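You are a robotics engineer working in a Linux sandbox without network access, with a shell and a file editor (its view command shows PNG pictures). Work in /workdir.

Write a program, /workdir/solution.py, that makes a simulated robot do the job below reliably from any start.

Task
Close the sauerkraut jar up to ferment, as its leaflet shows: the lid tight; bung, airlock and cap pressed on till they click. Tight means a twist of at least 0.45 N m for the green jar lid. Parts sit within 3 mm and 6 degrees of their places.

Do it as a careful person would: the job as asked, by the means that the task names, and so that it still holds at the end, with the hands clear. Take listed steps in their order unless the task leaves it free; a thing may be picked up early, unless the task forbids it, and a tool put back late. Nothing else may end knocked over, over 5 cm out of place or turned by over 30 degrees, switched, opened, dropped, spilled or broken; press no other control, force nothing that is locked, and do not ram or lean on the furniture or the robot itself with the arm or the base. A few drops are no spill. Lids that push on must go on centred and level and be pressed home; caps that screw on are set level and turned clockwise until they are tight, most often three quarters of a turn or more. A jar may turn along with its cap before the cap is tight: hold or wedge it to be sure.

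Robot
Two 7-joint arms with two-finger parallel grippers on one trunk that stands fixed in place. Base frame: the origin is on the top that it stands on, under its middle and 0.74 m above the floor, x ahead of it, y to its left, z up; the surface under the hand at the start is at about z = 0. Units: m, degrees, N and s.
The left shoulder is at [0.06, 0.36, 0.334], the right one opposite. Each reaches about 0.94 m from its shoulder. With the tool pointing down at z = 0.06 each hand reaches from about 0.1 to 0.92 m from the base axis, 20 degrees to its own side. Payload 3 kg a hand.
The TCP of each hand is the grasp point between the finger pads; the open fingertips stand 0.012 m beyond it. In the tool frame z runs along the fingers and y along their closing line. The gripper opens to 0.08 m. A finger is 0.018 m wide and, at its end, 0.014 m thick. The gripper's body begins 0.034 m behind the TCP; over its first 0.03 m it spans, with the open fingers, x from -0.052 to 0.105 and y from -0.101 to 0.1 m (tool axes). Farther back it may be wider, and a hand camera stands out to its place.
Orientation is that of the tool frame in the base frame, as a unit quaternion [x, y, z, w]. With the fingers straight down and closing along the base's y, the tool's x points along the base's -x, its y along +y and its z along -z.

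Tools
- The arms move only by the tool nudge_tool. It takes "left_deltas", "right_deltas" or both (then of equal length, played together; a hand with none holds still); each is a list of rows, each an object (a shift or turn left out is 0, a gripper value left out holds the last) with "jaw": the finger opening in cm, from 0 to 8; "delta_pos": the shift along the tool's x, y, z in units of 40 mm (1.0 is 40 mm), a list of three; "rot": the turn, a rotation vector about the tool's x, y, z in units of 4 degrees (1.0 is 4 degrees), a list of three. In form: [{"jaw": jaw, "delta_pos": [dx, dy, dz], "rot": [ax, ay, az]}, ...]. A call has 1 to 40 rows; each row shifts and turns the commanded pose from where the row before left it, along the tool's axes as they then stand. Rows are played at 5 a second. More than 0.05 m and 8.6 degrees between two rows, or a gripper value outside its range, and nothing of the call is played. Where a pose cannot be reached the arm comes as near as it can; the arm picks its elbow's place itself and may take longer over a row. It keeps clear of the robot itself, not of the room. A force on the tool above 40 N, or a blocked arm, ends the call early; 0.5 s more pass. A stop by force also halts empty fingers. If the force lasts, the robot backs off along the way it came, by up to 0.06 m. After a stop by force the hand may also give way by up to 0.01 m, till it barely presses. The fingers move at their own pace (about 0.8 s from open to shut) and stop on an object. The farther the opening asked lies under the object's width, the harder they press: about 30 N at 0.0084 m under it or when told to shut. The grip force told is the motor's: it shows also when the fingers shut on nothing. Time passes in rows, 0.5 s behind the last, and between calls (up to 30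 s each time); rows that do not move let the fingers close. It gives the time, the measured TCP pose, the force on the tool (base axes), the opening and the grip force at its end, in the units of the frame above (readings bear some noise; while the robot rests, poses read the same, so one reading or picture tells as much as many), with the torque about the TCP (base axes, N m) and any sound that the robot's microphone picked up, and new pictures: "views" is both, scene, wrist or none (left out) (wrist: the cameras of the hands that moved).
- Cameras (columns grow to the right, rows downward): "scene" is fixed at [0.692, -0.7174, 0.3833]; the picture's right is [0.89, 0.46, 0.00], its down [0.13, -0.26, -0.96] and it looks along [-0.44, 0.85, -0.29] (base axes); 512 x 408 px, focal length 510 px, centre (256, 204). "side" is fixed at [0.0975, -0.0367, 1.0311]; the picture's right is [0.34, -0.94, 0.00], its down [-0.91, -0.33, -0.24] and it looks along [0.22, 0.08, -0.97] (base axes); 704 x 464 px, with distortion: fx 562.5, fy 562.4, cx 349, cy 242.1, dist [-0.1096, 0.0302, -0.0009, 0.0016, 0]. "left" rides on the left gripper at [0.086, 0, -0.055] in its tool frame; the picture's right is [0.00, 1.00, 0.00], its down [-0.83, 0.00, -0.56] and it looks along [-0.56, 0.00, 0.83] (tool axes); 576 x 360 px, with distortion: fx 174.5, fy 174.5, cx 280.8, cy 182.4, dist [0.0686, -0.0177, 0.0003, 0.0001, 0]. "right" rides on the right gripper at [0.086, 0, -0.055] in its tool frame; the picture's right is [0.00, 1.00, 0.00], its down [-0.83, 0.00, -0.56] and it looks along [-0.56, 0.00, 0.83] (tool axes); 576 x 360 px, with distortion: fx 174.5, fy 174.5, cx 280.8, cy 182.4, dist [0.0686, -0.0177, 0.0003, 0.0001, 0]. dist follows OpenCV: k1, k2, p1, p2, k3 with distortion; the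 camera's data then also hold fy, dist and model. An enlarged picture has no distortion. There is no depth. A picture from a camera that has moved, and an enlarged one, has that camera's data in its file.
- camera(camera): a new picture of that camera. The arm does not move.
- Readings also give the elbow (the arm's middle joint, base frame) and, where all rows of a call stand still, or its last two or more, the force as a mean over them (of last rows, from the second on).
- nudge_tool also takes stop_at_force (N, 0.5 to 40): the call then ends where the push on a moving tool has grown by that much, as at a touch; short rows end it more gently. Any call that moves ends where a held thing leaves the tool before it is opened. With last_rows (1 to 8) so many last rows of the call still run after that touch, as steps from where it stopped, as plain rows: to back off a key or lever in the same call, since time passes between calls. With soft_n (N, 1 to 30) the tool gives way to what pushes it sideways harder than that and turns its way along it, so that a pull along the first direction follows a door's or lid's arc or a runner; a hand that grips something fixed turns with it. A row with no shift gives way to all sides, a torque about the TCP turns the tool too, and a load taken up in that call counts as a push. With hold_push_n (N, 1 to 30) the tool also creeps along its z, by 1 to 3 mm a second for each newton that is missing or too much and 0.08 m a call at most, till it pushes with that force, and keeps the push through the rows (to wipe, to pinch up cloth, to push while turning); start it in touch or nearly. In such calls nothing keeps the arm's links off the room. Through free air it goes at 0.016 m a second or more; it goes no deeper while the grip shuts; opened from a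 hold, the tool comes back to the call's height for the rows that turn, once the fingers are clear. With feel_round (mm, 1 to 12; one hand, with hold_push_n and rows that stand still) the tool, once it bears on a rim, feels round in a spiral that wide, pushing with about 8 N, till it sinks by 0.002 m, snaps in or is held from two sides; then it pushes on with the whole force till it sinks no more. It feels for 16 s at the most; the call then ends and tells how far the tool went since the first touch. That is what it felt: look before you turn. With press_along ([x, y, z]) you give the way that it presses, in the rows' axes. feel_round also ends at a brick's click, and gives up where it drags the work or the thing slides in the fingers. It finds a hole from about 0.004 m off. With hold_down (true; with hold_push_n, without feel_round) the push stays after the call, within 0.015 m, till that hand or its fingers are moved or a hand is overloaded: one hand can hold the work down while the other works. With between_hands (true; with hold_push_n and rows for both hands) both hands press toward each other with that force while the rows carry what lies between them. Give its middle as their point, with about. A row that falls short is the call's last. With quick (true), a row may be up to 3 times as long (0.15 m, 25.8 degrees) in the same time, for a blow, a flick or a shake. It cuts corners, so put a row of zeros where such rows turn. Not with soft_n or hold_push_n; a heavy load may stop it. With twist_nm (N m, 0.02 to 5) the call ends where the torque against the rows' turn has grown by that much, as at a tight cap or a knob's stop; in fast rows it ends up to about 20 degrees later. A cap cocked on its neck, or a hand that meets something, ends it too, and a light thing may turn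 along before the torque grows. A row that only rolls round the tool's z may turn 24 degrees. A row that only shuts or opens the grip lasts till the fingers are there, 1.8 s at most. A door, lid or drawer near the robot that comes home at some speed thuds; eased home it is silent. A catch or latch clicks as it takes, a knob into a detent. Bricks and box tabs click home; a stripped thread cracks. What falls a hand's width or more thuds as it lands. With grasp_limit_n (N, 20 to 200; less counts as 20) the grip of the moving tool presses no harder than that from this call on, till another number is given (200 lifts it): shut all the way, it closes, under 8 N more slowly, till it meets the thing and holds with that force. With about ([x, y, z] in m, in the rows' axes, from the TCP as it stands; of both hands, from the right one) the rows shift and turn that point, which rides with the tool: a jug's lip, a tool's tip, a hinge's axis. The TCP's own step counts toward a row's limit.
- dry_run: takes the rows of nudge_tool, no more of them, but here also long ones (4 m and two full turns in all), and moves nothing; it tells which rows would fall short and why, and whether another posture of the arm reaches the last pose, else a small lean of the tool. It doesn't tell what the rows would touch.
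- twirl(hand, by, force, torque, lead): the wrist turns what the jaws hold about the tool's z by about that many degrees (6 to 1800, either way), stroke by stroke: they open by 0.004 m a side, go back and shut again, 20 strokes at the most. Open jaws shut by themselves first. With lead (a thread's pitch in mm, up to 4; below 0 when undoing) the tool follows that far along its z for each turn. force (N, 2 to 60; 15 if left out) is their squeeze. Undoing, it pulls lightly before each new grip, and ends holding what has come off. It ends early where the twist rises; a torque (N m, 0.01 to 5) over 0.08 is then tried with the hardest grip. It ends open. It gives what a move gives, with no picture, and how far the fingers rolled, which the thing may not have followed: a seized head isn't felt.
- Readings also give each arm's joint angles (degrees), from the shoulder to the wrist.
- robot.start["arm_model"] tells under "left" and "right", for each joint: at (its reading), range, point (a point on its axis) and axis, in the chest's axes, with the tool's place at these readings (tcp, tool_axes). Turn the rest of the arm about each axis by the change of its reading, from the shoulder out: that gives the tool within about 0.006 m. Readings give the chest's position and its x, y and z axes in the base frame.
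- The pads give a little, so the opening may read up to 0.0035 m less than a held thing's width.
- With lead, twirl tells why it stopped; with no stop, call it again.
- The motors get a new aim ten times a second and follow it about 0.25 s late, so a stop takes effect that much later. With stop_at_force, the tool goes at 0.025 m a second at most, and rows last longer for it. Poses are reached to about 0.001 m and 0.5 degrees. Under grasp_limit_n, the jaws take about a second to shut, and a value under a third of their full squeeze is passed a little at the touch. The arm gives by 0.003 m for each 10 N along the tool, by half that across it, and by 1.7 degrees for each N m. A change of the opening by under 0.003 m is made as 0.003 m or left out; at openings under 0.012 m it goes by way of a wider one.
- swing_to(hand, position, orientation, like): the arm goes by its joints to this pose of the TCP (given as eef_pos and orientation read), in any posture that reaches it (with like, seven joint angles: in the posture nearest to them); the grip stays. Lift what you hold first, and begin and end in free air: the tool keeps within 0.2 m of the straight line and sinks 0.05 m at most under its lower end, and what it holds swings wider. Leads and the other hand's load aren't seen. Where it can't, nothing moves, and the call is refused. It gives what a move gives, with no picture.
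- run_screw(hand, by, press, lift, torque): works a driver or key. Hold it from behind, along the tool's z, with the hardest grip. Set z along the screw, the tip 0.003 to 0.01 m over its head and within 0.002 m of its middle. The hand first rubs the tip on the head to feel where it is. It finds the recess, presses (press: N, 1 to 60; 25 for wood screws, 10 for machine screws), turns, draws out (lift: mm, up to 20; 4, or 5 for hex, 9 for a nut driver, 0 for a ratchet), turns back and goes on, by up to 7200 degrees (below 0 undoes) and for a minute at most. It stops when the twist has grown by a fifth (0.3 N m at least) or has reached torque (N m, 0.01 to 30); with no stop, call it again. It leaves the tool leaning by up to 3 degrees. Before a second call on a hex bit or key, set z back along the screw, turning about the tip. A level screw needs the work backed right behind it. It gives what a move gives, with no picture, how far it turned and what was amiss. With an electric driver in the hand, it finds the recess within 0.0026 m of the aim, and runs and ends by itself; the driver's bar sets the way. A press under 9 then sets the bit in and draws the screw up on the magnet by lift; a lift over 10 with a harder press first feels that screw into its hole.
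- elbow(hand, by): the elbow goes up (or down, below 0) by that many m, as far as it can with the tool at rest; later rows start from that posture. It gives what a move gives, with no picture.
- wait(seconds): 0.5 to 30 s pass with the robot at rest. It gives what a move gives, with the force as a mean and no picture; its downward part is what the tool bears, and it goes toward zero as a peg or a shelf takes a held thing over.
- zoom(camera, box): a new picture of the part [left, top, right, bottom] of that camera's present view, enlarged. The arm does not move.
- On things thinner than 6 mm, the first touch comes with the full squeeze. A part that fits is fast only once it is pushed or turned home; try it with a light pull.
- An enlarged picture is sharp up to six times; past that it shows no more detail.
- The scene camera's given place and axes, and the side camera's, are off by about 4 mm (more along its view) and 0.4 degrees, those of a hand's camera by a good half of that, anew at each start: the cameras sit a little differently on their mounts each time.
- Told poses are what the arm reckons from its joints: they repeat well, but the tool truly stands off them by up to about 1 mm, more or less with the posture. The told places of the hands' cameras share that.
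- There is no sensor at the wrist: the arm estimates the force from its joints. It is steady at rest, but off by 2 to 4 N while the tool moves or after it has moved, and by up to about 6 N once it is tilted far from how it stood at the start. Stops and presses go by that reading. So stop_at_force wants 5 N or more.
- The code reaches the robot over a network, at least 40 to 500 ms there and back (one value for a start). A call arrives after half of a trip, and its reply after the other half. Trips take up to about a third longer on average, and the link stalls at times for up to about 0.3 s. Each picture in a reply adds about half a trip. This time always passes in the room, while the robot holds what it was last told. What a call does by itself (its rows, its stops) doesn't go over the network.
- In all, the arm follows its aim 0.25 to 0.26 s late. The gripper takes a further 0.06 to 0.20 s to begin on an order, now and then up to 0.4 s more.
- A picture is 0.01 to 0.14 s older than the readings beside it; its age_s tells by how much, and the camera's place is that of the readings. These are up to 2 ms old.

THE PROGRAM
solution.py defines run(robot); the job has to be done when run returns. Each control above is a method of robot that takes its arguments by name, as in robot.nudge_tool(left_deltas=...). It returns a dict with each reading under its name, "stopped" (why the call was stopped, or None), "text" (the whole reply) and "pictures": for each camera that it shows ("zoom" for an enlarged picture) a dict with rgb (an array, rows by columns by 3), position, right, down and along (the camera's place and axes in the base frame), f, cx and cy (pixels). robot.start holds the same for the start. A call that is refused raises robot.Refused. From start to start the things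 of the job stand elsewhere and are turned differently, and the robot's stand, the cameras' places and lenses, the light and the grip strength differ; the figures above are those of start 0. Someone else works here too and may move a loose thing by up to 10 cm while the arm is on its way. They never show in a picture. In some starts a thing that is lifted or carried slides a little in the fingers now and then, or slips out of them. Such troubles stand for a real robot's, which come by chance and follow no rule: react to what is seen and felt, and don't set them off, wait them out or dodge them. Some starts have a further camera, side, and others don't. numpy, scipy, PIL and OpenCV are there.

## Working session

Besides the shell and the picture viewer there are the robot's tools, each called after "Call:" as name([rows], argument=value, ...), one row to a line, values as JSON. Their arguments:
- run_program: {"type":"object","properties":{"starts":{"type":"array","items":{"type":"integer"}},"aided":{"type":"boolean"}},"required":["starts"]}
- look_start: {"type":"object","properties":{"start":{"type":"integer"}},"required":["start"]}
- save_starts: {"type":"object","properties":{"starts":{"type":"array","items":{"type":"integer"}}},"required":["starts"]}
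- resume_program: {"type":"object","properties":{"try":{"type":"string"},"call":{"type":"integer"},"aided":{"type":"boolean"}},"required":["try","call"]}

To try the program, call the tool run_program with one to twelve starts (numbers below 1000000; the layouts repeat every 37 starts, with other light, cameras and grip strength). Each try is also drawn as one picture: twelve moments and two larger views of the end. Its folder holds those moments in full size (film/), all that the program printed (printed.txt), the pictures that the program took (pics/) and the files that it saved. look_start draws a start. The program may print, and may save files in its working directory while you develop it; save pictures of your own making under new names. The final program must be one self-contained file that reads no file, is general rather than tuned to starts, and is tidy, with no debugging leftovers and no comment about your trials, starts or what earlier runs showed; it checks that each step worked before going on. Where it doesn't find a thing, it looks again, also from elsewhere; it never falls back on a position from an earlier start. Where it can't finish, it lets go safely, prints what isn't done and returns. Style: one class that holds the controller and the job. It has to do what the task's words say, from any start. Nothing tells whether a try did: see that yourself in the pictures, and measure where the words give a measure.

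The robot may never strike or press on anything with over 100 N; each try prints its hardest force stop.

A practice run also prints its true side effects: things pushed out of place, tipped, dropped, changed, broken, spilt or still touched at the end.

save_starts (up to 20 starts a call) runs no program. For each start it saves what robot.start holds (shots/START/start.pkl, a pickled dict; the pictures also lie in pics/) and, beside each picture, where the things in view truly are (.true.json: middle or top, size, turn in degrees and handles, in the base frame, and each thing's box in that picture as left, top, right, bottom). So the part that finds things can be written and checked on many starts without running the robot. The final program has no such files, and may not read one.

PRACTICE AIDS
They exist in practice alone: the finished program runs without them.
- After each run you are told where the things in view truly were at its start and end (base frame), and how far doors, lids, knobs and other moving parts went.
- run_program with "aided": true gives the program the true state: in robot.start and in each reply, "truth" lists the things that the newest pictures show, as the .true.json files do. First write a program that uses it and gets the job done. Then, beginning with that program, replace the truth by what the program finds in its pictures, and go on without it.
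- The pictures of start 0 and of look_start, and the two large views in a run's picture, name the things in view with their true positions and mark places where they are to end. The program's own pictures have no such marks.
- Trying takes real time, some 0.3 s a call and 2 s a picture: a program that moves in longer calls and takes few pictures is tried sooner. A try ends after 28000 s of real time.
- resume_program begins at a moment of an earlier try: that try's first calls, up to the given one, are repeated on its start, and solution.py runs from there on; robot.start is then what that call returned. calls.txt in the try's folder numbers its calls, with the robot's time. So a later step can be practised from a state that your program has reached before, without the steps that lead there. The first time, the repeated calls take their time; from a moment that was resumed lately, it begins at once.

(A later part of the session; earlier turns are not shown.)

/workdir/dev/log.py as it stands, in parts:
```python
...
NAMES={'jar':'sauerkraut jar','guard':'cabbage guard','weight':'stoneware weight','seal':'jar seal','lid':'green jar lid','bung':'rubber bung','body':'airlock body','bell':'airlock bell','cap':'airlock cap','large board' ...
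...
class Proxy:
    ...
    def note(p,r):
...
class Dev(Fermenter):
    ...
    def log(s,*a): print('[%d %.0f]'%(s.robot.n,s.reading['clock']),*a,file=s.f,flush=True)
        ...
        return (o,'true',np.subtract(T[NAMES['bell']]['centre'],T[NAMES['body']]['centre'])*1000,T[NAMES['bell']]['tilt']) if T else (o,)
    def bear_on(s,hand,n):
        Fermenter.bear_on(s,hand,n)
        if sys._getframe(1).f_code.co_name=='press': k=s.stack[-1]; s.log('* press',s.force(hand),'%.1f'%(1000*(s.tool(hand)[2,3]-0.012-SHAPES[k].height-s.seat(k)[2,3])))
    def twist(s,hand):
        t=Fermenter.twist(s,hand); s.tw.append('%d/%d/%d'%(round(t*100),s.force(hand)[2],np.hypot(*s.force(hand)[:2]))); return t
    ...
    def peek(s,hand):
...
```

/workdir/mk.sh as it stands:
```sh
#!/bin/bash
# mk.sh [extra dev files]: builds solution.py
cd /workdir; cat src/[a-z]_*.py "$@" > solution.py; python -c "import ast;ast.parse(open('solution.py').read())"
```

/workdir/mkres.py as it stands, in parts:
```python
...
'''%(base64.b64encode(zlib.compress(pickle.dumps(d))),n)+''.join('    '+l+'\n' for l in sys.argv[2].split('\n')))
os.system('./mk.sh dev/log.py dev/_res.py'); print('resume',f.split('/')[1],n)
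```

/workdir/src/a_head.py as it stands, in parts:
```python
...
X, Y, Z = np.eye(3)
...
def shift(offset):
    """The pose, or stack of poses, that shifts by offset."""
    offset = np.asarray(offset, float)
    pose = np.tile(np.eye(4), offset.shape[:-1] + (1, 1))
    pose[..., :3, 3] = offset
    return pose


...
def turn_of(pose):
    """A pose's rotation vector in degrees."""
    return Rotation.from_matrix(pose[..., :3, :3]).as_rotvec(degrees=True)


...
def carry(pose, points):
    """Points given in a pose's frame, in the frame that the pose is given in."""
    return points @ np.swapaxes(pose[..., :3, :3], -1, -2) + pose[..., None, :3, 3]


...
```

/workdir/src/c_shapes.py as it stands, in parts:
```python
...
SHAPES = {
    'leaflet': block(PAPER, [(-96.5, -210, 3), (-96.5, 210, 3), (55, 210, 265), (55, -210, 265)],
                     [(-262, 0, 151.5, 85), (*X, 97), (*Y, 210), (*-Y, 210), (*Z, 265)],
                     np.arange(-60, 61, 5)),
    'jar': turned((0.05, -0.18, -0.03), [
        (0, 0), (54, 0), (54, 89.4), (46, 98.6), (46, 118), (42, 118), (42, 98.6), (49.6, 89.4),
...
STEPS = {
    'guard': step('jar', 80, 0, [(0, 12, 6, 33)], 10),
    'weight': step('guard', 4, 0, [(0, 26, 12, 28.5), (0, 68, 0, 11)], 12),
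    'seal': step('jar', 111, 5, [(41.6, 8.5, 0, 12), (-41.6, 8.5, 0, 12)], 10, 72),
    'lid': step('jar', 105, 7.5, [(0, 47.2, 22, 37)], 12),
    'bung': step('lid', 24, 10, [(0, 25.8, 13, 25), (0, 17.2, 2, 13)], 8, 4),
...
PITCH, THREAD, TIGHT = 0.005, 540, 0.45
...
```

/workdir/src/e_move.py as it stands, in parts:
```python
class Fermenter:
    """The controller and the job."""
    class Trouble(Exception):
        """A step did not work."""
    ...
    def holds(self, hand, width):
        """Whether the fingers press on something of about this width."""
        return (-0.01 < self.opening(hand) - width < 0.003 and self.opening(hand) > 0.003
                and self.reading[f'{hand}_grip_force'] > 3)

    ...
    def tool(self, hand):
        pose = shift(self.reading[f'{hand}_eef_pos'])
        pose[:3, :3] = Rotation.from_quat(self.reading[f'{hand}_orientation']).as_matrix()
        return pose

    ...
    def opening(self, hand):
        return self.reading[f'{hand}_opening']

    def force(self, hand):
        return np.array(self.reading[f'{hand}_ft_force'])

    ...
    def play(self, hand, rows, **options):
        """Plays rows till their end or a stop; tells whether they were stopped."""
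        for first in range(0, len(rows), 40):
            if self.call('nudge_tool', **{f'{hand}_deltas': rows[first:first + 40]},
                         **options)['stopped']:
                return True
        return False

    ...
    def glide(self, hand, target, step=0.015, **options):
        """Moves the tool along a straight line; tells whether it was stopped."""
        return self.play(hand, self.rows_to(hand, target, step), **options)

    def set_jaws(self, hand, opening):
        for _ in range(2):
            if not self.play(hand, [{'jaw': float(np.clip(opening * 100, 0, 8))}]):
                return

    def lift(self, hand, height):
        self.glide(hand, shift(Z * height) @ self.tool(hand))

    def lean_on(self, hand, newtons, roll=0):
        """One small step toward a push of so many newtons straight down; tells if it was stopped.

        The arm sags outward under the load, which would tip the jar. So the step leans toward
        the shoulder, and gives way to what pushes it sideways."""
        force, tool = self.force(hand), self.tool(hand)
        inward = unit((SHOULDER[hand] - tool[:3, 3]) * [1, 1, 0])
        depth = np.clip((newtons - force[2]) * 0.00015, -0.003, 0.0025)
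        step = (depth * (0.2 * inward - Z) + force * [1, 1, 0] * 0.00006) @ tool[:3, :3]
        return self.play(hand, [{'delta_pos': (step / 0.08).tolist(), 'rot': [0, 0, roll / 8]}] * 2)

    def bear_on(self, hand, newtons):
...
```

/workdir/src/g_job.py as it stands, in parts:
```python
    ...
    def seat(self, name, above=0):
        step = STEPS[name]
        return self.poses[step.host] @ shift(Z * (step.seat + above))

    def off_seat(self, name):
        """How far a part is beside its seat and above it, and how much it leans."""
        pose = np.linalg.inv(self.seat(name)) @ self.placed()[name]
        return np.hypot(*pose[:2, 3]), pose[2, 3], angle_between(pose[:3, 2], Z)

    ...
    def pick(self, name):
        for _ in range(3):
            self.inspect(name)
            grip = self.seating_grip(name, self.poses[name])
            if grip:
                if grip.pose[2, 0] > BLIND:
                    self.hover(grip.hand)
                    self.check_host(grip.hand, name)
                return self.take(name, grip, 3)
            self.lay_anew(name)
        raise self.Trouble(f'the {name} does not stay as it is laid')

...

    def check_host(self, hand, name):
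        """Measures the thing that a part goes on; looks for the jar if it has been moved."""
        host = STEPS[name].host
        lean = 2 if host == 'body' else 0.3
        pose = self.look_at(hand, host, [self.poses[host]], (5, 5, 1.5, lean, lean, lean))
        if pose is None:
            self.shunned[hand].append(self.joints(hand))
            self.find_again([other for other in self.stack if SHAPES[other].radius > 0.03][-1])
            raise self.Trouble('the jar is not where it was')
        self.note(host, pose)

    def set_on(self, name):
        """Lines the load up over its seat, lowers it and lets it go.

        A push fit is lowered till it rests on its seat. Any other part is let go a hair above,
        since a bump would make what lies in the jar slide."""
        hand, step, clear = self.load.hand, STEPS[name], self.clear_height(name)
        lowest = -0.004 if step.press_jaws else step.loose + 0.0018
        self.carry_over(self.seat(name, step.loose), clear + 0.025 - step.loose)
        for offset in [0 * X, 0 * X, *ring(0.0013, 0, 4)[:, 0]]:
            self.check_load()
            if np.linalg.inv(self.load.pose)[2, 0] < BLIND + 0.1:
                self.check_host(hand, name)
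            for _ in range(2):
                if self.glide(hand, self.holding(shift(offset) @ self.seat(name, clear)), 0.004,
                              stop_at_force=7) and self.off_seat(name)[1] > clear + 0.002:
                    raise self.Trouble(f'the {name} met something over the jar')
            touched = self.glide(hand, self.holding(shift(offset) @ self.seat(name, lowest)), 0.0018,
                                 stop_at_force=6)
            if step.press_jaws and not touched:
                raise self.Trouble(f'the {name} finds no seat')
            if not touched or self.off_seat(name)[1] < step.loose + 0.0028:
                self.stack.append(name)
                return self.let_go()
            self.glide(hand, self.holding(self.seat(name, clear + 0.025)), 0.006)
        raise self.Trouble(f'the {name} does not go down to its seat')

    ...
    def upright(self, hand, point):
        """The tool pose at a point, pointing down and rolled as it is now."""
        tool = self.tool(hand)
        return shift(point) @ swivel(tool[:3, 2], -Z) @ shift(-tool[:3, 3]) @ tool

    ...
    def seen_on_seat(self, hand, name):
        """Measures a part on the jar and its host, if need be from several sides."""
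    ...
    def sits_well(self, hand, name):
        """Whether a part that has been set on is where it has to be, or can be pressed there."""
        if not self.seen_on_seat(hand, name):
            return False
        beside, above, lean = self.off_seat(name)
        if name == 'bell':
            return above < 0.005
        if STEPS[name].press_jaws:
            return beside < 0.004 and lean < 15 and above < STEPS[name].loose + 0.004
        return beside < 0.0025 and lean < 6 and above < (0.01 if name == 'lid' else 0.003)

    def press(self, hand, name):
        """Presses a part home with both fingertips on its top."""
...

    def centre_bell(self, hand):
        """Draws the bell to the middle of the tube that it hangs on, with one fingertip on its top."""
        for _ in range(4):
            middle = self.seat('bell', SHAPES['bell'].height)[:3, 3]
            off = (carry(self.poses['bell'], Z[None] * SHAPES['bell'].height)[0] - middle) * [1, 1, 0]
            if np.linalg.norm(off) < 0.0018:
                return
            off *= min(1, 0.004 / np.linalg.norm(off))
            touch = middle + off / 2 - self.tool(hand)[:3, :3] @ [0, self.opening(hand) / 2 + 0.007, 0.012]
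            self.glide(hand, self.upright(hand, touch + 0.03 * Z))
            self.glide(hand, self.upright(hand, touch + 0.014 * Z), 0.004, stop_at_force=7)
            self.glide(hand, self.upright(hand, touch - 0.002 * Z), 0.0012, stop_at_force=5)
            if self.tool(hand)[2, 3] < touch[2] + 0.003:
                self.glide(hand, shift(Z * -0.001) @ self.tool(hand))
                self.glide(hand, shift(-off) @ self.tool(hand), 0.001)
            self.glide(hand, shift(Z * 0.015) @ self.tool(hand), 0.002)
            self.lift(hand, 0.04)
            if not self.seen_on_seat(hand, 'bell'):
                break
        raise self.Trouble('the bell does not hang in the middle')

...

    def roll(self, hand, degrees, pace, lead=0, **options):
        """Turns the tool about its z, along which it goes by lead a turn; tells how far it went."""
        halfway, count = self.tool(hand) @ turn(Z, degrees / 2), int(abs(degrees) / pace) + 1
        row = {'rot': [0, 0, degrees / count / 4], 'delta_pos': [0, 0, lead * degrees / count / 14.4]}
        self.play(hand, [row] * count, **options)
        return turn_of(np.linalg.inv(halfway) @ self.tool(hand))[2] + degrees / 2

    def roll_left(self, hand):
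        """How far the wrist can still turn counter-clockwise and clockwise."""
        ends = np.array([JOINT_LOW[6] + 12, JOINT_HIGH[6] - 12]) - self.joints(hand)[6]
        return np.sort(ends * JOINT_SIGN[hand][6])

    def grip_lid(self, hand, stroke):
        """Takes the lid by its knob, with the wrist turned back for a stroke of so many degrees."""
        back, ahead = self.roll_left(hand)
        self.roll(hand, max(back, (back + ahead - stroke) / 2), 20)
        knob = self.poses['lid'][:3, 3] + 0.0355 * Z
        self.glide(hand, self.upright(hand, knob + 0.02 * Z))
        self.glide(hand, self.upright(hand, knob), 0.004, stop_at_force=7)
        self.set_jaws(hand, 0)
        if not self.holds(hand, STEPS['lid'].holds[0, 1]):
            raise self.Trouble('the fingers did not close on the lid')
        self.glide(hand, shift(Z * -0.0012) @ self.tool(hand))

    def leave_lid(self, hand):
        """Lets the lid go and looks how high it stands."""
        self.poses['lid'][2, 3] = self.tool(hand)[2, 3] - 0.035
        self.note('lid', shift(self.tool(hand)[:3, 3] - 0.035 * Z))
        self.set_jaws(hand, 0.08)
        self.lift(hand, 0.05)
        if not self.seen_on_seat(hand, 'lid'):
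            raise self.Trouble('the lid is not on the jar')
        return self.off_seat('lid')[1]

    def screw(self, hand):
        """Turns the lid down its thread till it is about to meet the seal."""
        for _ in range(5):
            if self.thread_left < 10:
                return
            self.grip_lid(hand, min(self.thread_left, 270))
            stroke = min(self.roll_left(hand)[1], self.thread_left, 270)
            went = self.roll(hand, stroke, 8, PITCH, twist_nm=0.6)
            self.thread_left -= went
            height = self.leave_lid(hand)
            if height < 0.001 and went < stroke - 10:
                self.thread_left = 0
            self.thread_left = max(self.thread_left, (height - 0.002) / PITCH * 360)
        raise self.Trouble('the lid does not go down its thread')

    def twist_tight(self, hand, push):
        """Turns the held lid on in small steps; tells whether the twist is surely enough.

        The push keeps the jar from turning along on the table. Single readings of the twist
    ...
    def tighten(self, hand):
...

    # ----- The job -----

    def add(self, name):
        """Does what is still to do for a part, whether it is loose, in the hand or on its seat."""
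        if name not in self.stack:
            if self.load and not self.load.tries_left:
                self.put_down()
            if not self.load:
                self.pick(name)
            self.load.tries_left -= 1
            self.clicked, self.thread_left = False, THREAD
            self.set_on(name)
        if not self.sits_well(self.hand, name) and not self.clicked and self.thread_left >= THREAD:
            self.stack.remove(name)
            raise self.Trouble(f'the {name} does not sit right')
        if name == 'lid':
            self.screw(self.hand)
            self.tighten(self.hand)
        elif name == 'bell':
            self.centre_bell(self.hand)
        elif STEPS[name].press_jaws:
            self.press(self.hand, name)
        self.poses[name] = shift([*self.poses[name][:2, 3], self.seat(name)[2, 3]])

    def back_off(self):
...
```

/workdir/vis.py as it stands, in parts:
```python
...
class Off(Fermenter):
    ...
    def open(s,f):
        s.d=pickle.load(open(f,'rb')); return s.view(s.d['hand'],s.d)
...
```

```bash
cd /workdir; python - <<'E'
def sub(f,a,b,n=1):
    s=open('src/'+f).read(); assert s.count(a)==n,(f,a,s.count(a)); open('src/'+f,'w').write(s.replace(a,b))
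s=open('src/g_job.py').read()
a=s.index("    def centre_bell("); b=s.index("    def roll(")
s=s[:a]+'''    def shove(self, hand, name, middle, off):
        """Shoves a part in the jar to the middle by closing the fingers loosely round it."""
        width, (x, y, _) = STEPS[name].holds[0, 1], off @ self.tool(hand)[:3, :3]
        roll, (back, ahead) = np.degrees(np.arctan2(y, x)) % 180 - 90, self.roll_left(hand)
        self.roll(hand, roll + 180 * (roll < back) - 180 * (roll > ahead), 15)
        self.set_jaws(hand, width + 0.011)
        for height in (0.025, 0.003, 0.003):
            self.glide(hand, self.upright(hand, middle + height * Z), 0.004, stop_at_force=7)
        self.set_jaws(hand, width + 0.0004)
        self.set_jaws(hand, width + 0.008)

    def draw_bell(self, hand, middle, off):
        """Draws the bell toward the middle of the tube that it hangs on, with one fingertip."""
        off = off * min(1, 0.004 / np.linalg.norm(off))
        fingertip = self.tool(hand)[:3, :3] @ [0, self.opening(hand) / 2 + 0.007, 0.012]
        touch = middle + off / 2 - fingertip
        self.glide(hand, self.upright(hand, touch + 0.03 * Z))
        self.glide(hand, self.upright(hand, touch + 0.014 * Z), 0.004, stop_at_force=7)
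        self.glide(hand, self.upright(hand, touch - 0.002 * Z), 0.0012, stop_at_force=5)
        if self.tool(hand)[2, 3] < touch[2] + 0.003:
            self.glide(hand, shift(Z * -0.001) @ self.tool(hand))
            self.glide(hand, shift(-off) @ self.tool(hand), 0.001)
        self.glide(hand, shift(Z * 0.015) @ self.tool(hand), 0.002)

    def centre(self, hand, name):
        """Brings a part that lies loose on its seat to the middle."""
        height = SHAPES[name].height
        for limit in np.linspace(0.0018 if name == 'bell' else 0.0012, 0.0026, 5):
            middle = self.seat(name, height)[:3, 3]
            off = (carry(self.poses[name], Z[None] * height)[0] - middle) * [1, 1, 0]
            if np.linalg.norm(off) < limit:
                return
            if name == 'bell':
                self.draw_bell(hand, middle, off)
            else:
                self.shove(hand, name, middle, off)
            self.lift(hand, 0.04)
            self.set_jaws(hand, 0.08)
            if not self.seen_on_seat(hand, name):
                break
        raise self.Trouble(f'the {name} does not stay in the middle')

    # ----- The lid -----

'''+s[b:]
a=s.index("    def roll("); b=s.index("    def roll_left(")
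s=s[:a]+'''    def roll(self, hand, degrees, pace):
        """Turns the tool about its z."""
        count = int(abs(degrees) / pace) + 1
        self.play(hand, [{'rot': [0, 0, degrees / count / 4]}] * count)

'''+s[b:]
a=s.index("    def grip_lid("); b=s.index("    # ----- The job -----")
s=s[:a]+'''    def grip_lid(self, hand, stroke):
        """Takes the lid by its knob, with the wrist turned back for a stroke of so many degrees."""
        for _ in range(2):
            back, ahead = self.roll_left(hand)
            self.roll(hand, max(back, (back + ahead - stroke) / 2), 20)
        knob = self.poses['lid'][:3, 3] + 0.0355 * Z
        self.glide(hand, self.upright(hand, knob + 0.02 * Z))
        self.glide(hand, self.upright(hand, knob), 0.004, stop_at_force=7)
        self.set_jaws(hand, 0)
        if not self.holds(hand, STEPS['lid'].holds[0, 1]):
            raise self.Trouble('the fingers did not close on the lid')

    def leave_lid(self, hand):
        """Lets the lid go and looks how high it stands."""
        self.glide(hand, shift(Z * self.force(hand)[2] * 0.00025) @ self.tool(hand), 0.003)
        self.poses['lid'][2, 3] = self.tool(hand)[2, 3] - 0.035
        self.note('lid', shift(self.tool(hand)[:3, 3] - 0.035 * Z))
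        self.set_jaws(hand, 0.08)
        self.lift(hand, 0.05)
        if not self.seen_on_seat(hand, 'lid'):
            raise self.Trouble('the lid is not on the jar')
        return self.off_seat('lid')[1]

    def run_down(self, hand, push):
        """Turns the held lid down its thread; tells whether it has come to the end.

        The push keeps the jar from rocking, and from turning along on the table."""
        twists = [0]
        self.bear_on(hand, push)
        while self.thread_left > 2 and np.mean(twists[-3:]) < TIGHT * 0.7:
            before, step = self.tool(hand), min(self.thread_left, 16)
            if self.roll_left(hand)[1] < step or len(twists) > 24:
                return False
            stopped = self.lean_on(hand, push, step)
            self.thread_left -= turn_of(np.linalg.inv(before) @ self.tool(hand))[2]
            twists.append(self.twist(hand))
            if stopped:
                return False
        return True

    def twist_tight(self, hand, push):
        """Turns the held lid on in small steps; tells whether the twist is surely enough.

        The push is doubled once the twist rises. Single readings of the twist are rough, so
        the fewer there are, the more their mean has to pass what is needed."""
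        twists = []
        for _ in range(40):
            load = (2 * push, 0.8) if twists else (push, 2)
            if len(twists) == 14 or self.roll_left(hand)[1] < -4 or self.lean_on(hand, *load):
                break
            twists.append(self.twist(hand))
            if np.mean(twists[-3:]) < TIGHT / 2:
                twists = []
            if any(np.mean(twists[-count:]) > TIGHT + 0.3 / np.sqrt(count)
                   for count in range(2, len(twists) + 1)):
                return True
        return False

    def screw_on(self, hand):
        for push in (12, 13, 13, 14, 15, 15):
            self.grip_lid(hand, self.thread_left + 90)
            tight = self.run_down(hand, push) and self.twist_tight(hand, push)
            height = self.leave_lid(hand)
            if tight and height < 0.002:
                return
            self.thread_left = np.clip(self.thread_left, *np.maximum(
                (height + np.array([-0.002, 0.003])) / PITCH * 360, 0))
        raise self.Trouble('the lid does not get tight')

'''+s[b:]
open('src/g_job.py','w').write(s)
sub('g_job.py',"""            self.screw(self.hand)
            self.tighten(self.hand)
        elif name == 'bell':
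            self.centre_bell(self.hand)
        elif STEPS[name].press_jaws:
            self.press(self.hand, name)
        self.poses[name] = shift([*self.poses[name][:2, 3], self.seat(name)[2, 3]])
""","""            self.screw_on(self.hand)
        elif STEPS[name].press_jaws:
            self.press(self.hand, name)
        else:
            self.centre(self.hand, name)
        self.poses[name] = shift(self.seat(name)[:3, 3])
""")
sub('g_job.py',"""    def check_host(self, hand, name):
        \"\"\"Measures the thing that a part goes on; looks for the jar if it has been moved.\"\"\"
        host = STEPS[name].host
""","""    def check_host(self, hand, host):
        \"\"\"Measures the thing that a part goes on; looks for the jar if it has been moved.\"\"\"
""")
sub('g_job.py',"self.check_host(grip.hand, name)","self.check_host(grip.hand, STEPS[name].host)")
sub('g_job.py',"""BLIND + 0.1:
                self.check_host(hand, name)""","""BLIND + 0.1:
                self.check_host(hand, step.host)""")
sub('g_job.py',"""            self.check_host(hand, name)
            guesses""","""            self.check_host(hand, 'jar' if name == 'weight' else STEPS[name].host)
            guesses""")
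sub('g_job.py',"""        return beside < 0.0025 and lean < 6 and above < (0.01 if name == 'lid' else 0.003)
""","""        if name == 'lid':
            return beside < 0.0025 and lean < 6 and above < 0.01
        return beside < 0.005 and lean < 5 and above < 0.003
""")
sub('e_move.py',"""        step = (depth * (0.2 * inward - Z) + force * [1, 1, 0] * 0.00006) @ tool[:3, :3]
        return self.play(hand, [{'delta_pos': (step / 0.08).tolist(), 'rot': [0, 0, roll / 8]}] * 2)
""","""        step = depth * (0.2 * inward - Z) + force * [0.00006, 0.00006, 0] - PITCH * roll / 360 * Z
        row = {'delta_pos': (step @ tool[:3, :3] / 0.08).tolist(), 'rot': [0, 0, roll / 8]}
        return self.play(hand, [row, row])
""")
sub('e_move.py',"""        the shoulder, and gives way to what pushes it sideways.\"\"\"""","""        the shoulder, and gives way to what pushes it sideways. A roll follows the lid's thread.\"\"\"""")
s=open('dev/log.py').read()
a=s.index("    def centre_bell("); b=s.index("    def bear_on(")
s=s[:a]+'''    def centre(s,hand,name):
        s.log('* centre',name,*s.bell(name)); n=s.robot.n; Fermenter.centre(s,hand,name)
        if n!=s.robot.n: s.log('* centred',name,*s.bell(name))
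    def bell(s,k):
        T=s.robot.truth; h=SHAPES[k].height; o=(carry(s.poses[k],Z[None]*h)[0]-s.seat(k,h)[:3,3])*1000
        return (o,'true',np.subtract(T[NAMES[k]]['centre'],T[NAMES['body' if k=='bell' else 'jar']]['centre'])[:2]*1000,T[NAMES[k]]['tilt']) if T else (o,)
    def run_down(s,hand,push):
        s.tw=[]; r=Fermenter.run_down(s,hand,push); s.log('* run down',r,round(s.thread_left),' '.join(s.tw)); return r
    def screw_on(s,hand):
        if s.robot.truth: s.peek(hand)
        Fermenter.screw_on(s,hand)
        if s.robot.truth: s.peek(hand)
'''+s[b:]
open('dev/log.py','w').write(s)
E
./mk.sh dev/log.py; grep -n "clicked" src/*.py
```

```text
src/e_move.py:20:        self.clicked = False
src/e_move.py:29:        self.clicked |= any(sound in self.reading['text'] for sound in ('snap', 'click'))
src/e_move.py:110:            if self.clicked or self.force(hand)[2] > newtons - 2 or self.lean_on(hand, newtons):
src/g_job.py:301:        if not self.clicked and (name != 'seal' or foot > self.seat(name)[2, 3] + 0.002):
src/g_job.py:437:            self.clicked, self.thread_left = False, THREAD
src/g_job.py:439:        if not self.sits_well(self.hand, name) and not self.clicked and self.thread_left >= THREAD:
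```

Call:
run_program(starts=[21,11,13,31], aided=true)

```text
start 21: the program ran to its end; ended at 787 s after 423 calls; force stops 1, the hardest at 40 N; side effects: none; picture: runs/056_start21/film.png
truly, at the start (base frame, m): sauerkraut jar middle [0.324, -0.002, 0.059], turned 117.0 degrees; cabbage guard middle [0.265, 0.324, 0.027], turned -99.0 degrees; stoneware weight middle [0.248, 0.176, 0.022], turned 137.0 degrees; jar seal middle [0.429, 0.336, 0.015], turned 130.0 degrees; airlock bell middle [0.37, -0.176, 0.027], turned -58.0 degrees; green jar lid middle [0.443, 0.173, 0.028], turned -87.0 degrees; rubber bung middle [0.448, -0.064, 0.013], turned -69.0 degrees; airlock body middle [0.368, -0.293, 0.018], turned -100.0 degrees; airlock cap middle [0.281, -0.119, 0.013], turned -150.0 degrees; fermenting jar leaflet middle [0.629, 0.022, 0.133], turned -92.0 degrees; jar parts board middle [0.38, 0.229, 0.005], turned -87.0 degrees; airlock board middle [0.364, -0.183, 0.017], turned -94.0 degrees
truly, at the end (base frame, m): sauerkraut jar middle [0.323, -0.003, 0.059], turned 115.0 degrees; cabbage guard middle [0.323, -0.002, 0.097], turned -78.0 degrees; stoneware weight middle [0.322, -0.003, 0.098], turned 90.0 degrees; jar seal middle [0.323, -0.003, 0.117], turned 35.0 degrees; airlock bell middle [0.322, -0.002, 0.182], turned -11.0 degrees; green jar lid middle [0.323, -0.003, 0.124], turned 78.0 degrees; rubber bung middle [0.323, -0.003, 0.142], turned 7.0 degrees; airlock body middle [0.323, -0.003, 0.172], turned -96.0 degrees; airlock cap middle [0.322, -0.003, 0.207], turned -92.0 degrees
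['the bung does not sit right in the fingers', 'the right arm has no free way']

start 11: the program ran to its end; ended at 681 s after 444 calls; force stops 0; side effects: none; picture: runs/056_start11/film.png
truly, at the start (base frame, m): sauerkraut jar middle [0.339, -0.033, 0.059], turned 88.0 degrees; cabbage guard middle [0.314, 0.269, 0.027], turned 113.0 degrees; stoneware weight middle [0.182, 0.184, 0.021], turned -32.0 degrees; jar seal middle [0.43, 0.302, 0.013], turned -8.0 degrees; airlock bell middle [0.345, -0.23, 0.027], turned 98.0 degrees; green jar lid middle [0.389, 0.136, 0.028], turned -84.0 degrees; rubber bung middle [0.212, -0.22, 0.022], turned 178.0 degrees; airlock body middle [0.25, -0.074, 0.018], turned -62.0 degrees; airlock cap middle [0.25, -0.284, 0.016], turned -97.0 degrees; fermenting jar leaflet middle [0.59, -0.058, 0.133], turned -89.0 degrees; airlock board middle [0.274, -0.249, 0.017], turned -94.0 degrees
truly, at the end (base frame, m): sauerkraut jar middle [0.339, -0.032, 0.059], turned 86.0 degrees; cabbage guard middle [0.339, -0.032, 0.097], turned 98.0 degrees; stoneware weight middle [0.339, -0.032, 0.098], turned 110.0 degrees; jar seal middle [0.339, -0.033, 0.117], turned -65.0 degrees; airlock bell middle [0.338, -0.032, 0.182], turned 124.0 degrees; green jar lid middle [0.339, -0.032, 0.124], turned 69.0 degrees; rubber bung middle [0.339, -0.032, 0.141], turned -164.0 degrees; airlock body middle [0.339, -0.032, 0.172], turned 161.0 degrees; airlock cap middle [0.339, -0.032, 0.207], turned -130.0 degrees
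['the weight does not sit right in the fingers', 'the weight does not sit right in the fingers', 'the weight does not sit right in the fingers', 'the jar is not where it was']

start 13: the program ran to its end; ended at 816 s after 566 calls; force stops 0; side effects: none; picture: runs/056_start13/film.png
truly, at the start (base frame, m): sauerkraut jar middle [0.324, 0.007, 0.059], turned -73.0 degrees; cabbage guard middle [0.254, 0.306, 0.027], turned 98.0 degrees; stoneware weight middle [0.245, 0.188, 0.024], turned -90.0 degrees; jar seal middle [0.419, 0.308, 0.015], turned -158.0 degrees; airlock bell middle [0.396, -0.284, 0.018], turned -19.0 degrees; green jar lid middle [0.351, 0.164, 0.028], turned 170.0 degrees; rubber bung middle [0.262, -0.125, 0.011], turned 47.0 degrees; airlock body middle [0.485, -0.084, 0.018], turned -127.0 degrees; airlock cap middle [0.291, -0.184, 0.016], turned -137.0 degrees; fermenting jar leaflet middle [0.613, 0.012, 0.133], turned -86.0 degrees; airlock board middle [0.355, -0.19, 0.017], turned -90.0 degrees; jar parts board middle [0.335, 0.233, 0.005], turned -93.0 degrees
truly, at the end (base frame, m): sauerkraut jar middle [0.322, 0.007, 0.059], turned -76.0 degrees; cabbage guard middle [0.322, 0.007, 0.097], turned 82.0 degrees; stoneware weight middle [0.323, 0.007, 0.098], turned 97.0 degrees; jar seal middle [0.322, 0.007, 0.117], turned 149.0 degrees; airlock bell middle [0.324, 0.007, 0.182], turned -3.0 degrees; green jar lid middle [0.322, 0.007, 0.123], turned -48.0 degrees; rubber bung middle [0.322, 0.007, 0.141], turned -54.0 degrees; airlock body middle [0.322, 0.007, 0.172], turned 150.0 degrees; airlock cap middle [0.322, 0.007, 0.207], turned -1.0 degrees
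['the bung does not go down to its seat', 'the bung does not sit right in the fingers', 'the bung does not go down to its seat', 'the body does not sit right in the fingers']

start 31: the program ran to its end; ended at 1171 s after 952 calls; force stops 1, the hardest at 344 N; side effects: none; picture: runs/056_start31/film.png
truly, at the start (base frame, m): sauerkraut jar middle [0.286, 0.112, 0.059], turned -82.0 degrees; cabbage guard middle [0.238, 0.432, 0.027], turned -64.0 degrees; stoneware weight middle [0.27, 0.324, 0.024], turned -81.0 degrees; jar seal middle [0.362, 0.462, 0.015], turned -97.0 degrees; airlock bell middle [0.402, -0.211, 0.01], turned -147.0 degrees; green jar lid middle [0.397, 0.302, 0.028], turned 7.0 degrees; rubber bung middle [0.32, -0.1, 0.022], turned -121.0 degrees; airlock body middle [0.309, 0.041, 0.018], turned -114.0 degrees; airlock cap middle [0.361, -0.024, 0.013], turned 134.0 degrees; fermenting jar leaflet middle [0.578, 0.079, 0.133], turned -89.0 degrees; jar parts board middle [0.306, 0.344, 0.005], turned -84.0 degrees; airlock board middle [0.32, -0.109, 0.017], turned -96.0 degrees
truly, at the end (base frame, m): sauerkraut jar middle [0.314, 0.078, 0.059], turned -152.0 degrees; cabbage guard middle [0.314, 0.086, 0.097], turned -145.0 degrees; stoneware weight middle [0.315, 0.086, 0.098], turned -156.0 degrees; jar seal middle [0.315, 0.078, 0.117], turned 72.0 degrees; airlock bell middle [0.403, -0.212, 0.01], turned -147.0 degrees; green jar lid middle [0.314, 0.078, 0.123], turned 91.0 degrees; rubber bung middle [0.314, 0.078, 0.142], turned -103.0 degrees; airlock body middle [0.0, 0.122, 0.018], turned 142.0 degrees; airlock cap middle [0.361, -0.024, 0.013], turned 134.0 degrees
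Not done: body, bell, cap; the body is nowhere to be seen.
['the lid is nowhere to be seen', 'the body is nowhere to be seen', 'the body is nowhere to be seen', 'the body is nowhere to be seen', 'the body is nowhere to be seen', 'the body is nowhere to be seen', 'the body is nowhere to be seen', 'the body is nowhere to be seen', 'the body is nowhere to be seen']
```

```bash
cd /workdir; cat > sm <<'E'
#!/bin/bash
# sm RUN : short summary of each start of a run
for d in /workdir/runs/$1_*; do echo "## $(basename $d)"; grep -E "TROUBLE|refused|MOVED|PEEK|TWIST|FINAL|LAY|centred|passed its limit|left the|Error|run down False" $d/log.txt | sed 's/nudge_tool//' | cut -c1-${2:-210}; done
E
chmod +x sm; ./sm 056
```

```text
## 056_start11
[73 100] * TROUBLE Trouble('the weight does not sit right in the fingers') 
[76 103] * TROUBLE Trouble('the weight does not sit right in the fingers') 
[79 106] * TROUBLE Trouble('the weight does not sit right in the fingers') 
[83 117] !! MOVED weight [0.46, -0.378, 0.029] 1 -> [0.461, -0.381, 0.015] 0
[184 264] * PEEK v52 [-0.4 -0. ] 0.89 0.99 [-1.  0.]
[215 300] * run down False 236 16/10/1 16/12/2 7/10/1 15/13/2 10/8/3 28/12/0 19/11/1 17/12/0 13/11/3 7/11/2 18/12/1 10/12/2 16/13/2 18/10/0 16/13/2 27/10/0 10/13/2 17/11/1 10/13/2
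[251 340] * TWIST True 3 55/13/1 67/16/2 77/21/0 z 140.7 jar 87 rel 17
[262 352] * PEEK v57 [0.1 0.1] 0.94 0.98 [0. 0.]
[313 439] * LAY ANEW body
[429 658] * TROUBLE Trouble('the jar is not where it was') 
[444 680] FINAL guard [ 0  0 97] t0 weight [ 0  0 98] t0 seal [  0  -1 117] t0 lid [  0   0 124] t0 bung [  0   0 141] t0 body [  0   0 172] t0 bell [ -1   0 182] t0 cap [  0   0 207] t0
## 056_start13
[78 124]    refused swing_to left [ 31.4   0.7  18.3 149.   56.7   8.1 -49. ] it found no way there; nothing moved
[111 168] * centred weight [-0.9 -0.9  0.8] true [ 0. -1.] 0
[182 268] * PEEK v50 [-0.1 -0.4] 0.81 0.98 [ 0. -1.]
[214 308] * run down False 236 -12/13/0 3/13/0 14/11/2 21/10/2 19/14/4 1/11/2 1/12/1 7/10/1 -5/12/0 0/9/0 -18/12/3 11/13/2 10/14/0 29/11/0 13/10/3 15/11/0 8/11/0 1/11/2 1/13/2
[257 360] * TWIST True 10 -26/15/3 -8/10/1 -9/13/2 2/15/2 24/11/1 33/20/3 47/23/1 72/28/3 57/23/1 61/28/4 z 139.1 jar -74 rel 332
[268 373] * PEEK v55 [ 0.  -0.4] 0.79 0.99 [0. 0.]
[287 414]    refused swing_to right [  44.4    4.8  -29.9  149.    82.2   15.3 -141.9] it found no way there; nothing moved
[337 478] * TROUBLE Trouble('the bung does not go down to its seat') 
[361 507] * TROUBLE Trouble('the bung does not sit right in the fingers') 
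[404 562] * TROUBLE Trouble('the bung does not go down to its seat') 
[422 599]    refused swing_to right [ 40.2   7.8 -30.4 150.8 -98.1  -2.6 -46.6] it found no way there; nothing moved
[473 673] * TROUBLE Trouble('the body does not sit right in the fingers') 
[563 816] FINAL guard [ 0  0 97] t0 weight [ 1  0 98] t0 seal [  0   0 117] t0 lid [  0   0 123] t0 bung [  0   0 141] t0 body [  0   0 172] t0 bell [  2   0 182] t0 cap [  0   0 207] t0
## 056_start21
[160 289] * PEEK v48 [-0.8  0.6] 0.86 0.99 [-1.  0.]
[190 335] * run down False 237 21/12/0 20/11/2 9/10/2 25/11/2 -4/11/1 7/11/2 17/11/1 26/10/3 20/9/2 19/13/1 17/13/2 17/10/3 16/16/4 15/11/1 19/13/1 0/11/1 13/11/1 35/12/0 25/13/0
[228 392] * TWIST True 5 15/14/0 47/14/1 45/23/4 66/22/4 75/19/2 z 140.0 jar 115 rel 36
[239 409] * PEEK v53 [0.1 0.6] 0.92 0.98 [0. 0.]
[247 426] * LAY ANEW bung
[259 490]     right {'stop_at_force': 6} stopped in row 31 (right hand): the force on the tool passed its limit [] F [-1.1 -1.7 -2.3] T [0.31, -0.06, -0.1] at [ 352.7 -430.5   25.9]
[260 490] !! MOVED bung [0.362, -0.422, 0.018] 105 -> [0.361, -0.422, 0.014] 100
[261 491] !! MOVED bung [0.361, -0.422, 0.014] 100 -> [0.353, -0.416, 0.012] 90
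[278 528] * TROUBLE Trouble('the bung does not sit right in the fingers') 
[319 602]    refused swing_to right [-10.1  17.6  34.4 143.4 119.2  16.8 -65.6] it found no way there; nothing moved
[390 729] * TROUBLE Trouble('the right arm has no free way') 
[392 735]    refused swing_to right [ 66.7 -18.1   3.1 145.3  74.5  17.4 -49.1] it found no way there; nothing moved
[421 786] FINAL guard [ 0  1 97] t0 weight [-1  0 98] t0 seal [  0   0 117] t0 lid [  0   0 124] t0 bung [  0   0 142] t0 body [  0   0 172] t0 bell [ -1   1 182] t0 cap [ -1   0 207] t0
## 056_start31
[170 215] * PEEK v49 [-0.6  0.2] 0.93 0.98 [0. 0.]
[201 247] !! MOVED jar [0.286, 0.112, 0.059] 0 -> [0.314, 0.083, 0.06] 2
[201 247] !! MOVED guard [0.286, 0.112, 0.097] 0 -> [0.317, 0.091, 0.099] 2
[201 247] !! MOVED weight [0.285, 0.111, 0.098] 0 -> [0.318, 0.092, 0.1] 2
[201 247] !! MOVED body [0.309, 0.041, 0.018] 90 -> [0.086, 0.055, 0.018] 90
[201 248]     left {} stopped in row 2 (left hand): the force on the tool passed its limit a [] F [ 0.4  0.7 -1.3] T [0.17, 0.04, -0.12] at [296.9 104.  156.3]
[201 248] * run down False 229 17/12/4 8/9/1 13/11/1 -10/10/1 0/10/0 10/10/2 13/13/4 3/11/1 11/10/2 22/11/1 10/10/1 -9/13/3 -3/10/4 -1/14/3 6/13/2 4/12/2 12/11/1 16/10/2 9/10/2 -12/-1/0
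[202 248] !! MOVED jar [0.314, 0.083, 0.06] 2 -> [0.315, 0.078, 0.059] 0
[202 248] !! MOVED guard [0.317, 0.091, 0.099] 2 -> [0.315, 0.086, 0.098] 0
[202 248] !! MOVED weight [0.318, 0.092, 0.1] 2 -> [0.315, 0.086, 0.099] 0
[202 248] !! MOVED body [0.086, 0.055, 0.018] 90 -> [0.033, 0.097, 0.018] 90
[203 249] !! MOVED body [0.033, 0.097, 0.018] 90 -> [0.0, 0.122, 0.018] 90
[252 307] * TROUBLE Trouble('the lid is nowhere to be seen') 
[262 320] * PEEK v71 [-1.2  1.3] 0.57 0.93 [-1.  8.]
[301 361] * TWIST True 13 8/11/3 6/12/1 4/11/1 -1/10/1 5/11/1 26/10/0 32/15/2 41/17/0 42/20/0 51/24/2 64/22/3 72/21/3 z 140.4 jar -151 rel 117
[312 372] * PEEK v74 [ 0.7 -1.1] 0.58 0.97 [0. 8.]
[456 561] * TROUBLE Trouble('the body is nowhere to be seen') 
[519 640] * TROUBLE Trouble('the body is nowhere to be seen') 
[584 715] * TROUBLE Trouble('the body is nowhere to be seen') 
[648 794] * TROUBLE Trouble('the body is nowhere to be seen') 
[714 876] * TROUBLE Trouble('the body is nowhere to be seen') 
[778 954] * TROUBLE Trouble('the body is nowhere to be seen') 
[864 1062] * TROUBLE Trouble('the body is nowhere to be seen') 
[949 1162] * TROUBLE Trouble('the body is nowhere to be seen') 
[952 1171] FINAL guard [ 0  8 97] t0 weight [ 1  8 98] t0 seal [  1   0 117] t0 lid [  0   0 123] t0 bung [  0   0 142] t1 body [-314   44   18] t90 bell [  89 -290   10] t89 cap [  47 -102   13] t18
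```

```bash
cd /workdir; ./lg 056_start31 260 | sed -n '/=== add lid/,/203 249/p'; tail -n +1 runs/056_start31/swings.txt | awk '$1>140 && $1<205'; sed -n '172,204p' runs/056_start31/calls.txt | paste -sd' '; ls runs/056_start31/film
```

```text
[140 181] === add lid
[143 184] v43 inspect lid OK sup 0.94 fill 0.76 at [397.3 302.   27.8] tilt 0.3 err [ 0.3 -0.  -0.2] 0 0.8s
[143 184] take lid left tcp [ 0.   0.  34.4] tilt 0 open 0.0592 [ 19.6  -5.7 -10.7 166.5  -3.9  19.3 -50. ]
[146 188] v44 take lid OK sup 0.89 fill 0.68 at [397.2 301.7  28.1] tilt 0.2 err [ 0.2 -0.3  0.1] 0 0.1s
[151 196] held 0.0468 29.2
[155 199] v45 check_load lid OK sup 0.92 fill 0.60 at [286.6 111.5 170.7] tilt 0.1 err [ 0.6 -0.5  0.7] 0 0.4s
[155 199]   in hand moved [-0.1  0.3  0.6] [ 0.1 -0.1  0. ]
[156 199] v46 check_host jar OK sup 0.87 fill 0.60 at [286.6 111.7  59.7] tilt 0.1 err [ 0.6 -0.3  0.7] 0 0.1s
[159 205] * let go [0.5 9.  0.3]
[165 211] v47 check_host jar OK sup 0.87 fill 0.60 at [286.2 111.7  60. ] tilt 0.1 err [ 0.2 -0.3  1. ] 0 0.1s
[166 211] v48 seen_on_seat lid OK sup 0.88 fill 0.60 at [286.3 111.8 131.5] tilt 0.1 err [ 0.3 -0.2  0.5] 0 0.2s
[166 211] * off seat lid True [0.1 7.  0.1]
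[170 215] * PEEK v49 [-0.6  0.2] 0.93 0.98 [0. 0.]
[173 218] * grip lid 540 jar -82 rel 291
[201 247] !! MOVED jar [0.286, 0.112, 0.059] 0 -> [0.314, 0.083, 0.06] 2
[201 247] !! MOVED guard [0.286, 0.112, 0.097] 0 -> [0.317, 0.091, 0.099] 2
[201 247] !! MOVED weight [0.285, 0.111, 0.098] 0 -> [0.318, 0.092, 0.1] 2
[201 247] !! MOVED body [0.309, 0.041, 0.018] 90 -> [0.086, 0.055, 0.018] 90
[201 247] !! GUARD [3. 8.]
[201 248]     left {} stopped in row 2  hand): the force on the tool passed its limit a F [ 0.4  0.7 -1.3] T [0.17, 0.04, -0.12] at [296.9 104.  156.3]
[201 248] * run down False 229 17/12/4 8/9/1 13/11/1 -10/10/1 0/10/0 10/10/2 13/13/4 3/11/1 11/10/2 22/11/1 10/10/1 -9/13/3 -3/10/4 -1/14/3 6/13/2 4/12/2 12/11/1 16/10/2 9/10/2 -12/-1/0
[202 248] !! MOVED jar [0.314, 0.083, 0.06] 2 -> [0.315, 0.078, 0.059] 0
[202 248] !! MOVED guard [0.317, 0.091, 0.099] 2 -> [0.315, 0.086, 0.098] 0
[202 248] !! MOVED weight [0.318, 0.092, 0.1] 2 -> [0.315, 0.086, 0.099] 0
[202 248] !! MOVED body [0.086, 0.055, 0.018] 90 -> [0.033, 0.097, 0.018] 90
[202 248] !! GUARD [0. 8.]
[203 249] !! MOVED body [0.033, 0.097, 0.018] 90 -> [0.0, 0.122, 0.018] 90
[252 307] === add lid
[257 315] v69 check_host jar OK sup 0.62 fill 0.60 at [315.7  77.5  60.1] tilt 0.0 err [ 0.7 -0.5  1.1] 0 0.1s
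[258 315] v70 seen_on_seat lid OK sup 0.91 fill 0.60 at [315.2  77.8 127.5] tilt 0.2 err [ 0.2 -0.2  0.5] 0 0.2s
[258 315] * off seat lid True [0.6 2.9 0.2]
[262 320] * PEEK v71 [-1.2  1.3] 0.57 0.93 [-1.  8.]
[265 324] * grip lid 229 jar -151 rel 234
[287 348] * run down True 0 3/8/0 1/8/0 5/13/2 9/12/3 14/12/2 9/11/2 -11/13/0 0/13/1 8/9/2 7/10/4 2/13/2 5/12/1 12/8/0 14/12/1 17/12/0
[301 361] * TWIST True 13 8/11/3 6/12/1 4/11/1 -1/10/1 5/11/1 26/10/0 32/15/2 41/17/0 42/20/0 51/24/2 64/22/3 72/21/3 z 140.4 jar -151 rel 117
[307 367] v72 check_host jar OK sup 0.91 fill 0.60 at [315.1  77.3  60.7] tilt 0.1 err [ 1.1 -0.7  1.7] 0 0.1s
[308 367] v73 seen_on_seat lid OK sup 0.91 fill 0.60 at [314.8  77.3 123.8] tilt 0.3 err [ 0.8 -0.7  0.8] 0 0.1s
[308 367] * off seat lid True [ 0.2 -1.3  0.2]
[312 372] * PEEK v74 [ 0.7 -1.1] 0.58 0.97 [0. 8.]
[314 374] now guard [ 0  8 97] t0 weight [ 1  8 98] t0 lid [  0   0 123] t0
[314 374] === add bung
[320 384] v75 inspect bung OK sup 0.91 fill 0.80 at [ 319.5 -102.1   22. ] tilt 0.2 err [-0.5 -0.1 -0. ] 0 1.0s
[320 384] take bung right tcp [-0. -0. 25.] tilt 0 open 0.0378 [ 47.2  -0.5  -2.4 162.5   0.2  17.8 -38. ]
[323 390] v76 take bung OK sup 0.88 fill 0.71 at [ 319.  -102.3   21.6] tilt 0.2 err [-1.  -0.3 -0.4] 0 0.1s
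[328 400] held 0.0199 6.6
[332 404] v77 check_load bung OK sup 0.70 fill 0.60 at [314.9  76.8 185.2] tilt 0.6 err [-0.1 -1.2  0.2] 0 0.3s
[332 404]   in hand moved [ 0.7  0.  -0.2] [-0.4  0.4  0. ]
[333 404] v78 check_host lid OK sup 0.85 fill 0.60 at [313.9  77.3 122.9] tilt 0.0 err [-0.1 -0.7 -0.1] 0 0.1s
[336 410]     right {'stop_at_force': 6} stopped in row 6  F F [2.8 1.2 0.1] T [-0.19, 0.33, 0.04] at [313.6  77.8 165. ]
[336 410] * let go [ 0.2 11.8  0.4]
[342 416] v79 check_host lid OK sup 0.81 fill 0.60 at [314.   77.4 122.9] tilt 0.0 err [ 0.  -0.6 -0.1] 0 0.1s
[343 416] v80 seen_on_seat bung OK sup 0.83 fill 0.60 at [313.5  78.  152.2] tilt 0.7 err [-0.5 -1.   0.2] 1 0.2s
[343 416] * off seat bung True [ 0.7 11.4  0.7]
[353 428]     right {}  ['heard: snap'] F [ 2.3 -0.2 16.1] T [0.1, 0.0, 0.07] at [313.1  76.6 166.3]
[353 428] * press [ 2.3 -0.2 16.1] 0.9
[356 433] now guard [ 0  8 97] t0 weight [ 1  8 98] t0 bung [  0   0 142] t1
[356 433] === add body
[363 446] v81 inspect body NO sup 0.00 fill -0.80 at [314.5  73.2  37.7] tilt 180.0 err [314.5 -48.8  19.7] 90 0.6s
[396 493] v94 inspect body NO sup 0.00 fill -0.27 at [303.2  83.1  25.7] tilt 59.2 err [303.2 -38.9   7.7] 90 0.7s
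[456 561] * TROUBLE Trouble('the body is nowhere to be seen') 
[456 561] === add body
[461 573] v128 inspect body NO sup 0.00 fill -0.29 at [303.   89.3  25.7] tilt 59.2 err [303.  -32.7   7.7] 90 0.5s
[519 640] * TROUBLE Trouble('the body is nowhere to be seen') 
[519 640] === add body
[524 650] v160 inspect body NO sup 0.00 fill -0.11 at [300.1  81.7  25.7] tilt 59.2 err [300.1 -40.3   7.7] 90 0.6s
[584 715] * TROUBLE Trouble('the body is nowhere to be seen') 
[584 715] === add body
[590 728] v194 inspect body NO sup 0.00 fill -0.09 at [309.5  85.7  21.8] tilt 90.0 err [309.5 -36.3   3.8] 90 0.5s
[648 794] * TROUBLE Trouble('the body is nowhere to be seen') 
[648 794] === add body
[654 807] v226 inspect body NO sup 0.00 fill -0.08 at [302.6  75.1  25.7] tilt 59.2 err [302.6 -46.9   7.7] 90 0.5s
[714 876] * TROUBLE Trouble('the body is nowhere to be seen') 
[714 876] === add body
[719 887] v260 inspect body NO sup 0.00 fill -0.03 at [295.7  79.6  25.7] tilt 59.2 err [295.7 -42.4   7.7] 90 0.6s
[778 954] * TROUBLE Trouble('the body is nowhere to be seen') 
[778 954] === add body
[783 965] v294 inspect body NO sup 0.00 fill -0.26 at [303.1  83.9  25.7] tilt 59.2 err [303.1 -38.1   7.7] 90 0.6s
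[804 992] v302 inspect body NO sup 0.00 fill -0.03 at [309.4  68.6  25.9] tilt 59.2 err [309.4 -53.4   7.9] 90 0.6s
[864 1062] * TROUBLE Trouble('the body is nowhere to be seen') 
[864 1062] === add body
[870 1075] v335 inspect body NO sup 0.00 fill 0.10 at [298.4  68.6  25.9] tilt 59.2 err [298.4 -53.4   7.9] 90 0.5s
[889 1095] v343 inspect body NO sup 0.00 fill -0.25 at [340.3  52.7  47.7] tilt 180.0 err [340.3 -69.3  29.7] 90 0.6s
[949 1162] * TROUBLE Trouble('the body is nowhere to be seen') 
[952 1171] FINAL guard [ 0  8 97] t0 weight [ 1  8 98] t0 seal [  1   0 117] t0 lid [  0   0 123] t0 bung [  0   0 142] t1 body [-314   44   18] t90 bell [  89 -290   10] t89 cap [  47 -102   13] t18
141 left [ 16.7 -15.4  -9.7 165.1 -17.4  37.5 -38. ] [ 15.9 -15.3  -9.  165.2 -16.6  37.1 -38.6]
144 left [ 19.6  -5.7 -10.7 166.5  -3.9  19.3 -50. ] [ 21.3  -5.7 -12.6 166.4  -4.6  19.4 -49.6]
152 left [ 30.4 -21.8  -1.7 165.2   0.   36.6 -43.8] [ 31.6 -22.   -3.1 165.3  -0.5  36.7 -43.5]
153 left [ 41.4 -22.2   7.3 166.4   4.7  35.8 -38. ] [ 42.3 -22.2   6.3 166.4   3.8  35.9 -37.4]
172 218.4 s nudge_tool 173 218.5 s camera 174 220.7 s nudge_tool 175 221.4 s nudge_tool 176 222.6 s nudge_tool 177 224.2 s nudge_tool 178 226.1 s nudge_tool 179 227.0 s nudge_tool 180 228.0 s nudge_tool 181 228.9 s nudge_tool 182 229.9 s nudge_tool 183 230.9 s nudge_tool 184 231.8 s nudge_tool 185 232.8 s nudge_tool 186 233.8 s nudge_tool 187 234.7 s nudge_tool 188 235.7 s nudge_tool 189 236.7 s nudge_tool 190 237.7 s nudge_tool 191 238.7 s nudge_tool 192 239.6 s nudge_tool 193 240.6 s nudge_tool 194 241.6 s nudge_tool 195 242.6 s nudge_tool 196 243.5 s nudge_tool 197 244.5 s nudge_tool 198 245.5 s nudge_tool 199 246.4 s nudge_tool 200 247.4 s nudge_tool 201 248.4 s nudge_tool 202 249.1 s nudge_tool 203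 251.5 s nudge_tool 204 252.9 s nudge_tool
00_0s.png
01_48s.png
02_89s.png
03_146s.png
04_218s.png
05_324s.png
06_424s.png
07_585s.png
08_725s.png
09_892s.png
10_1043s.png
11_1171s.png
```

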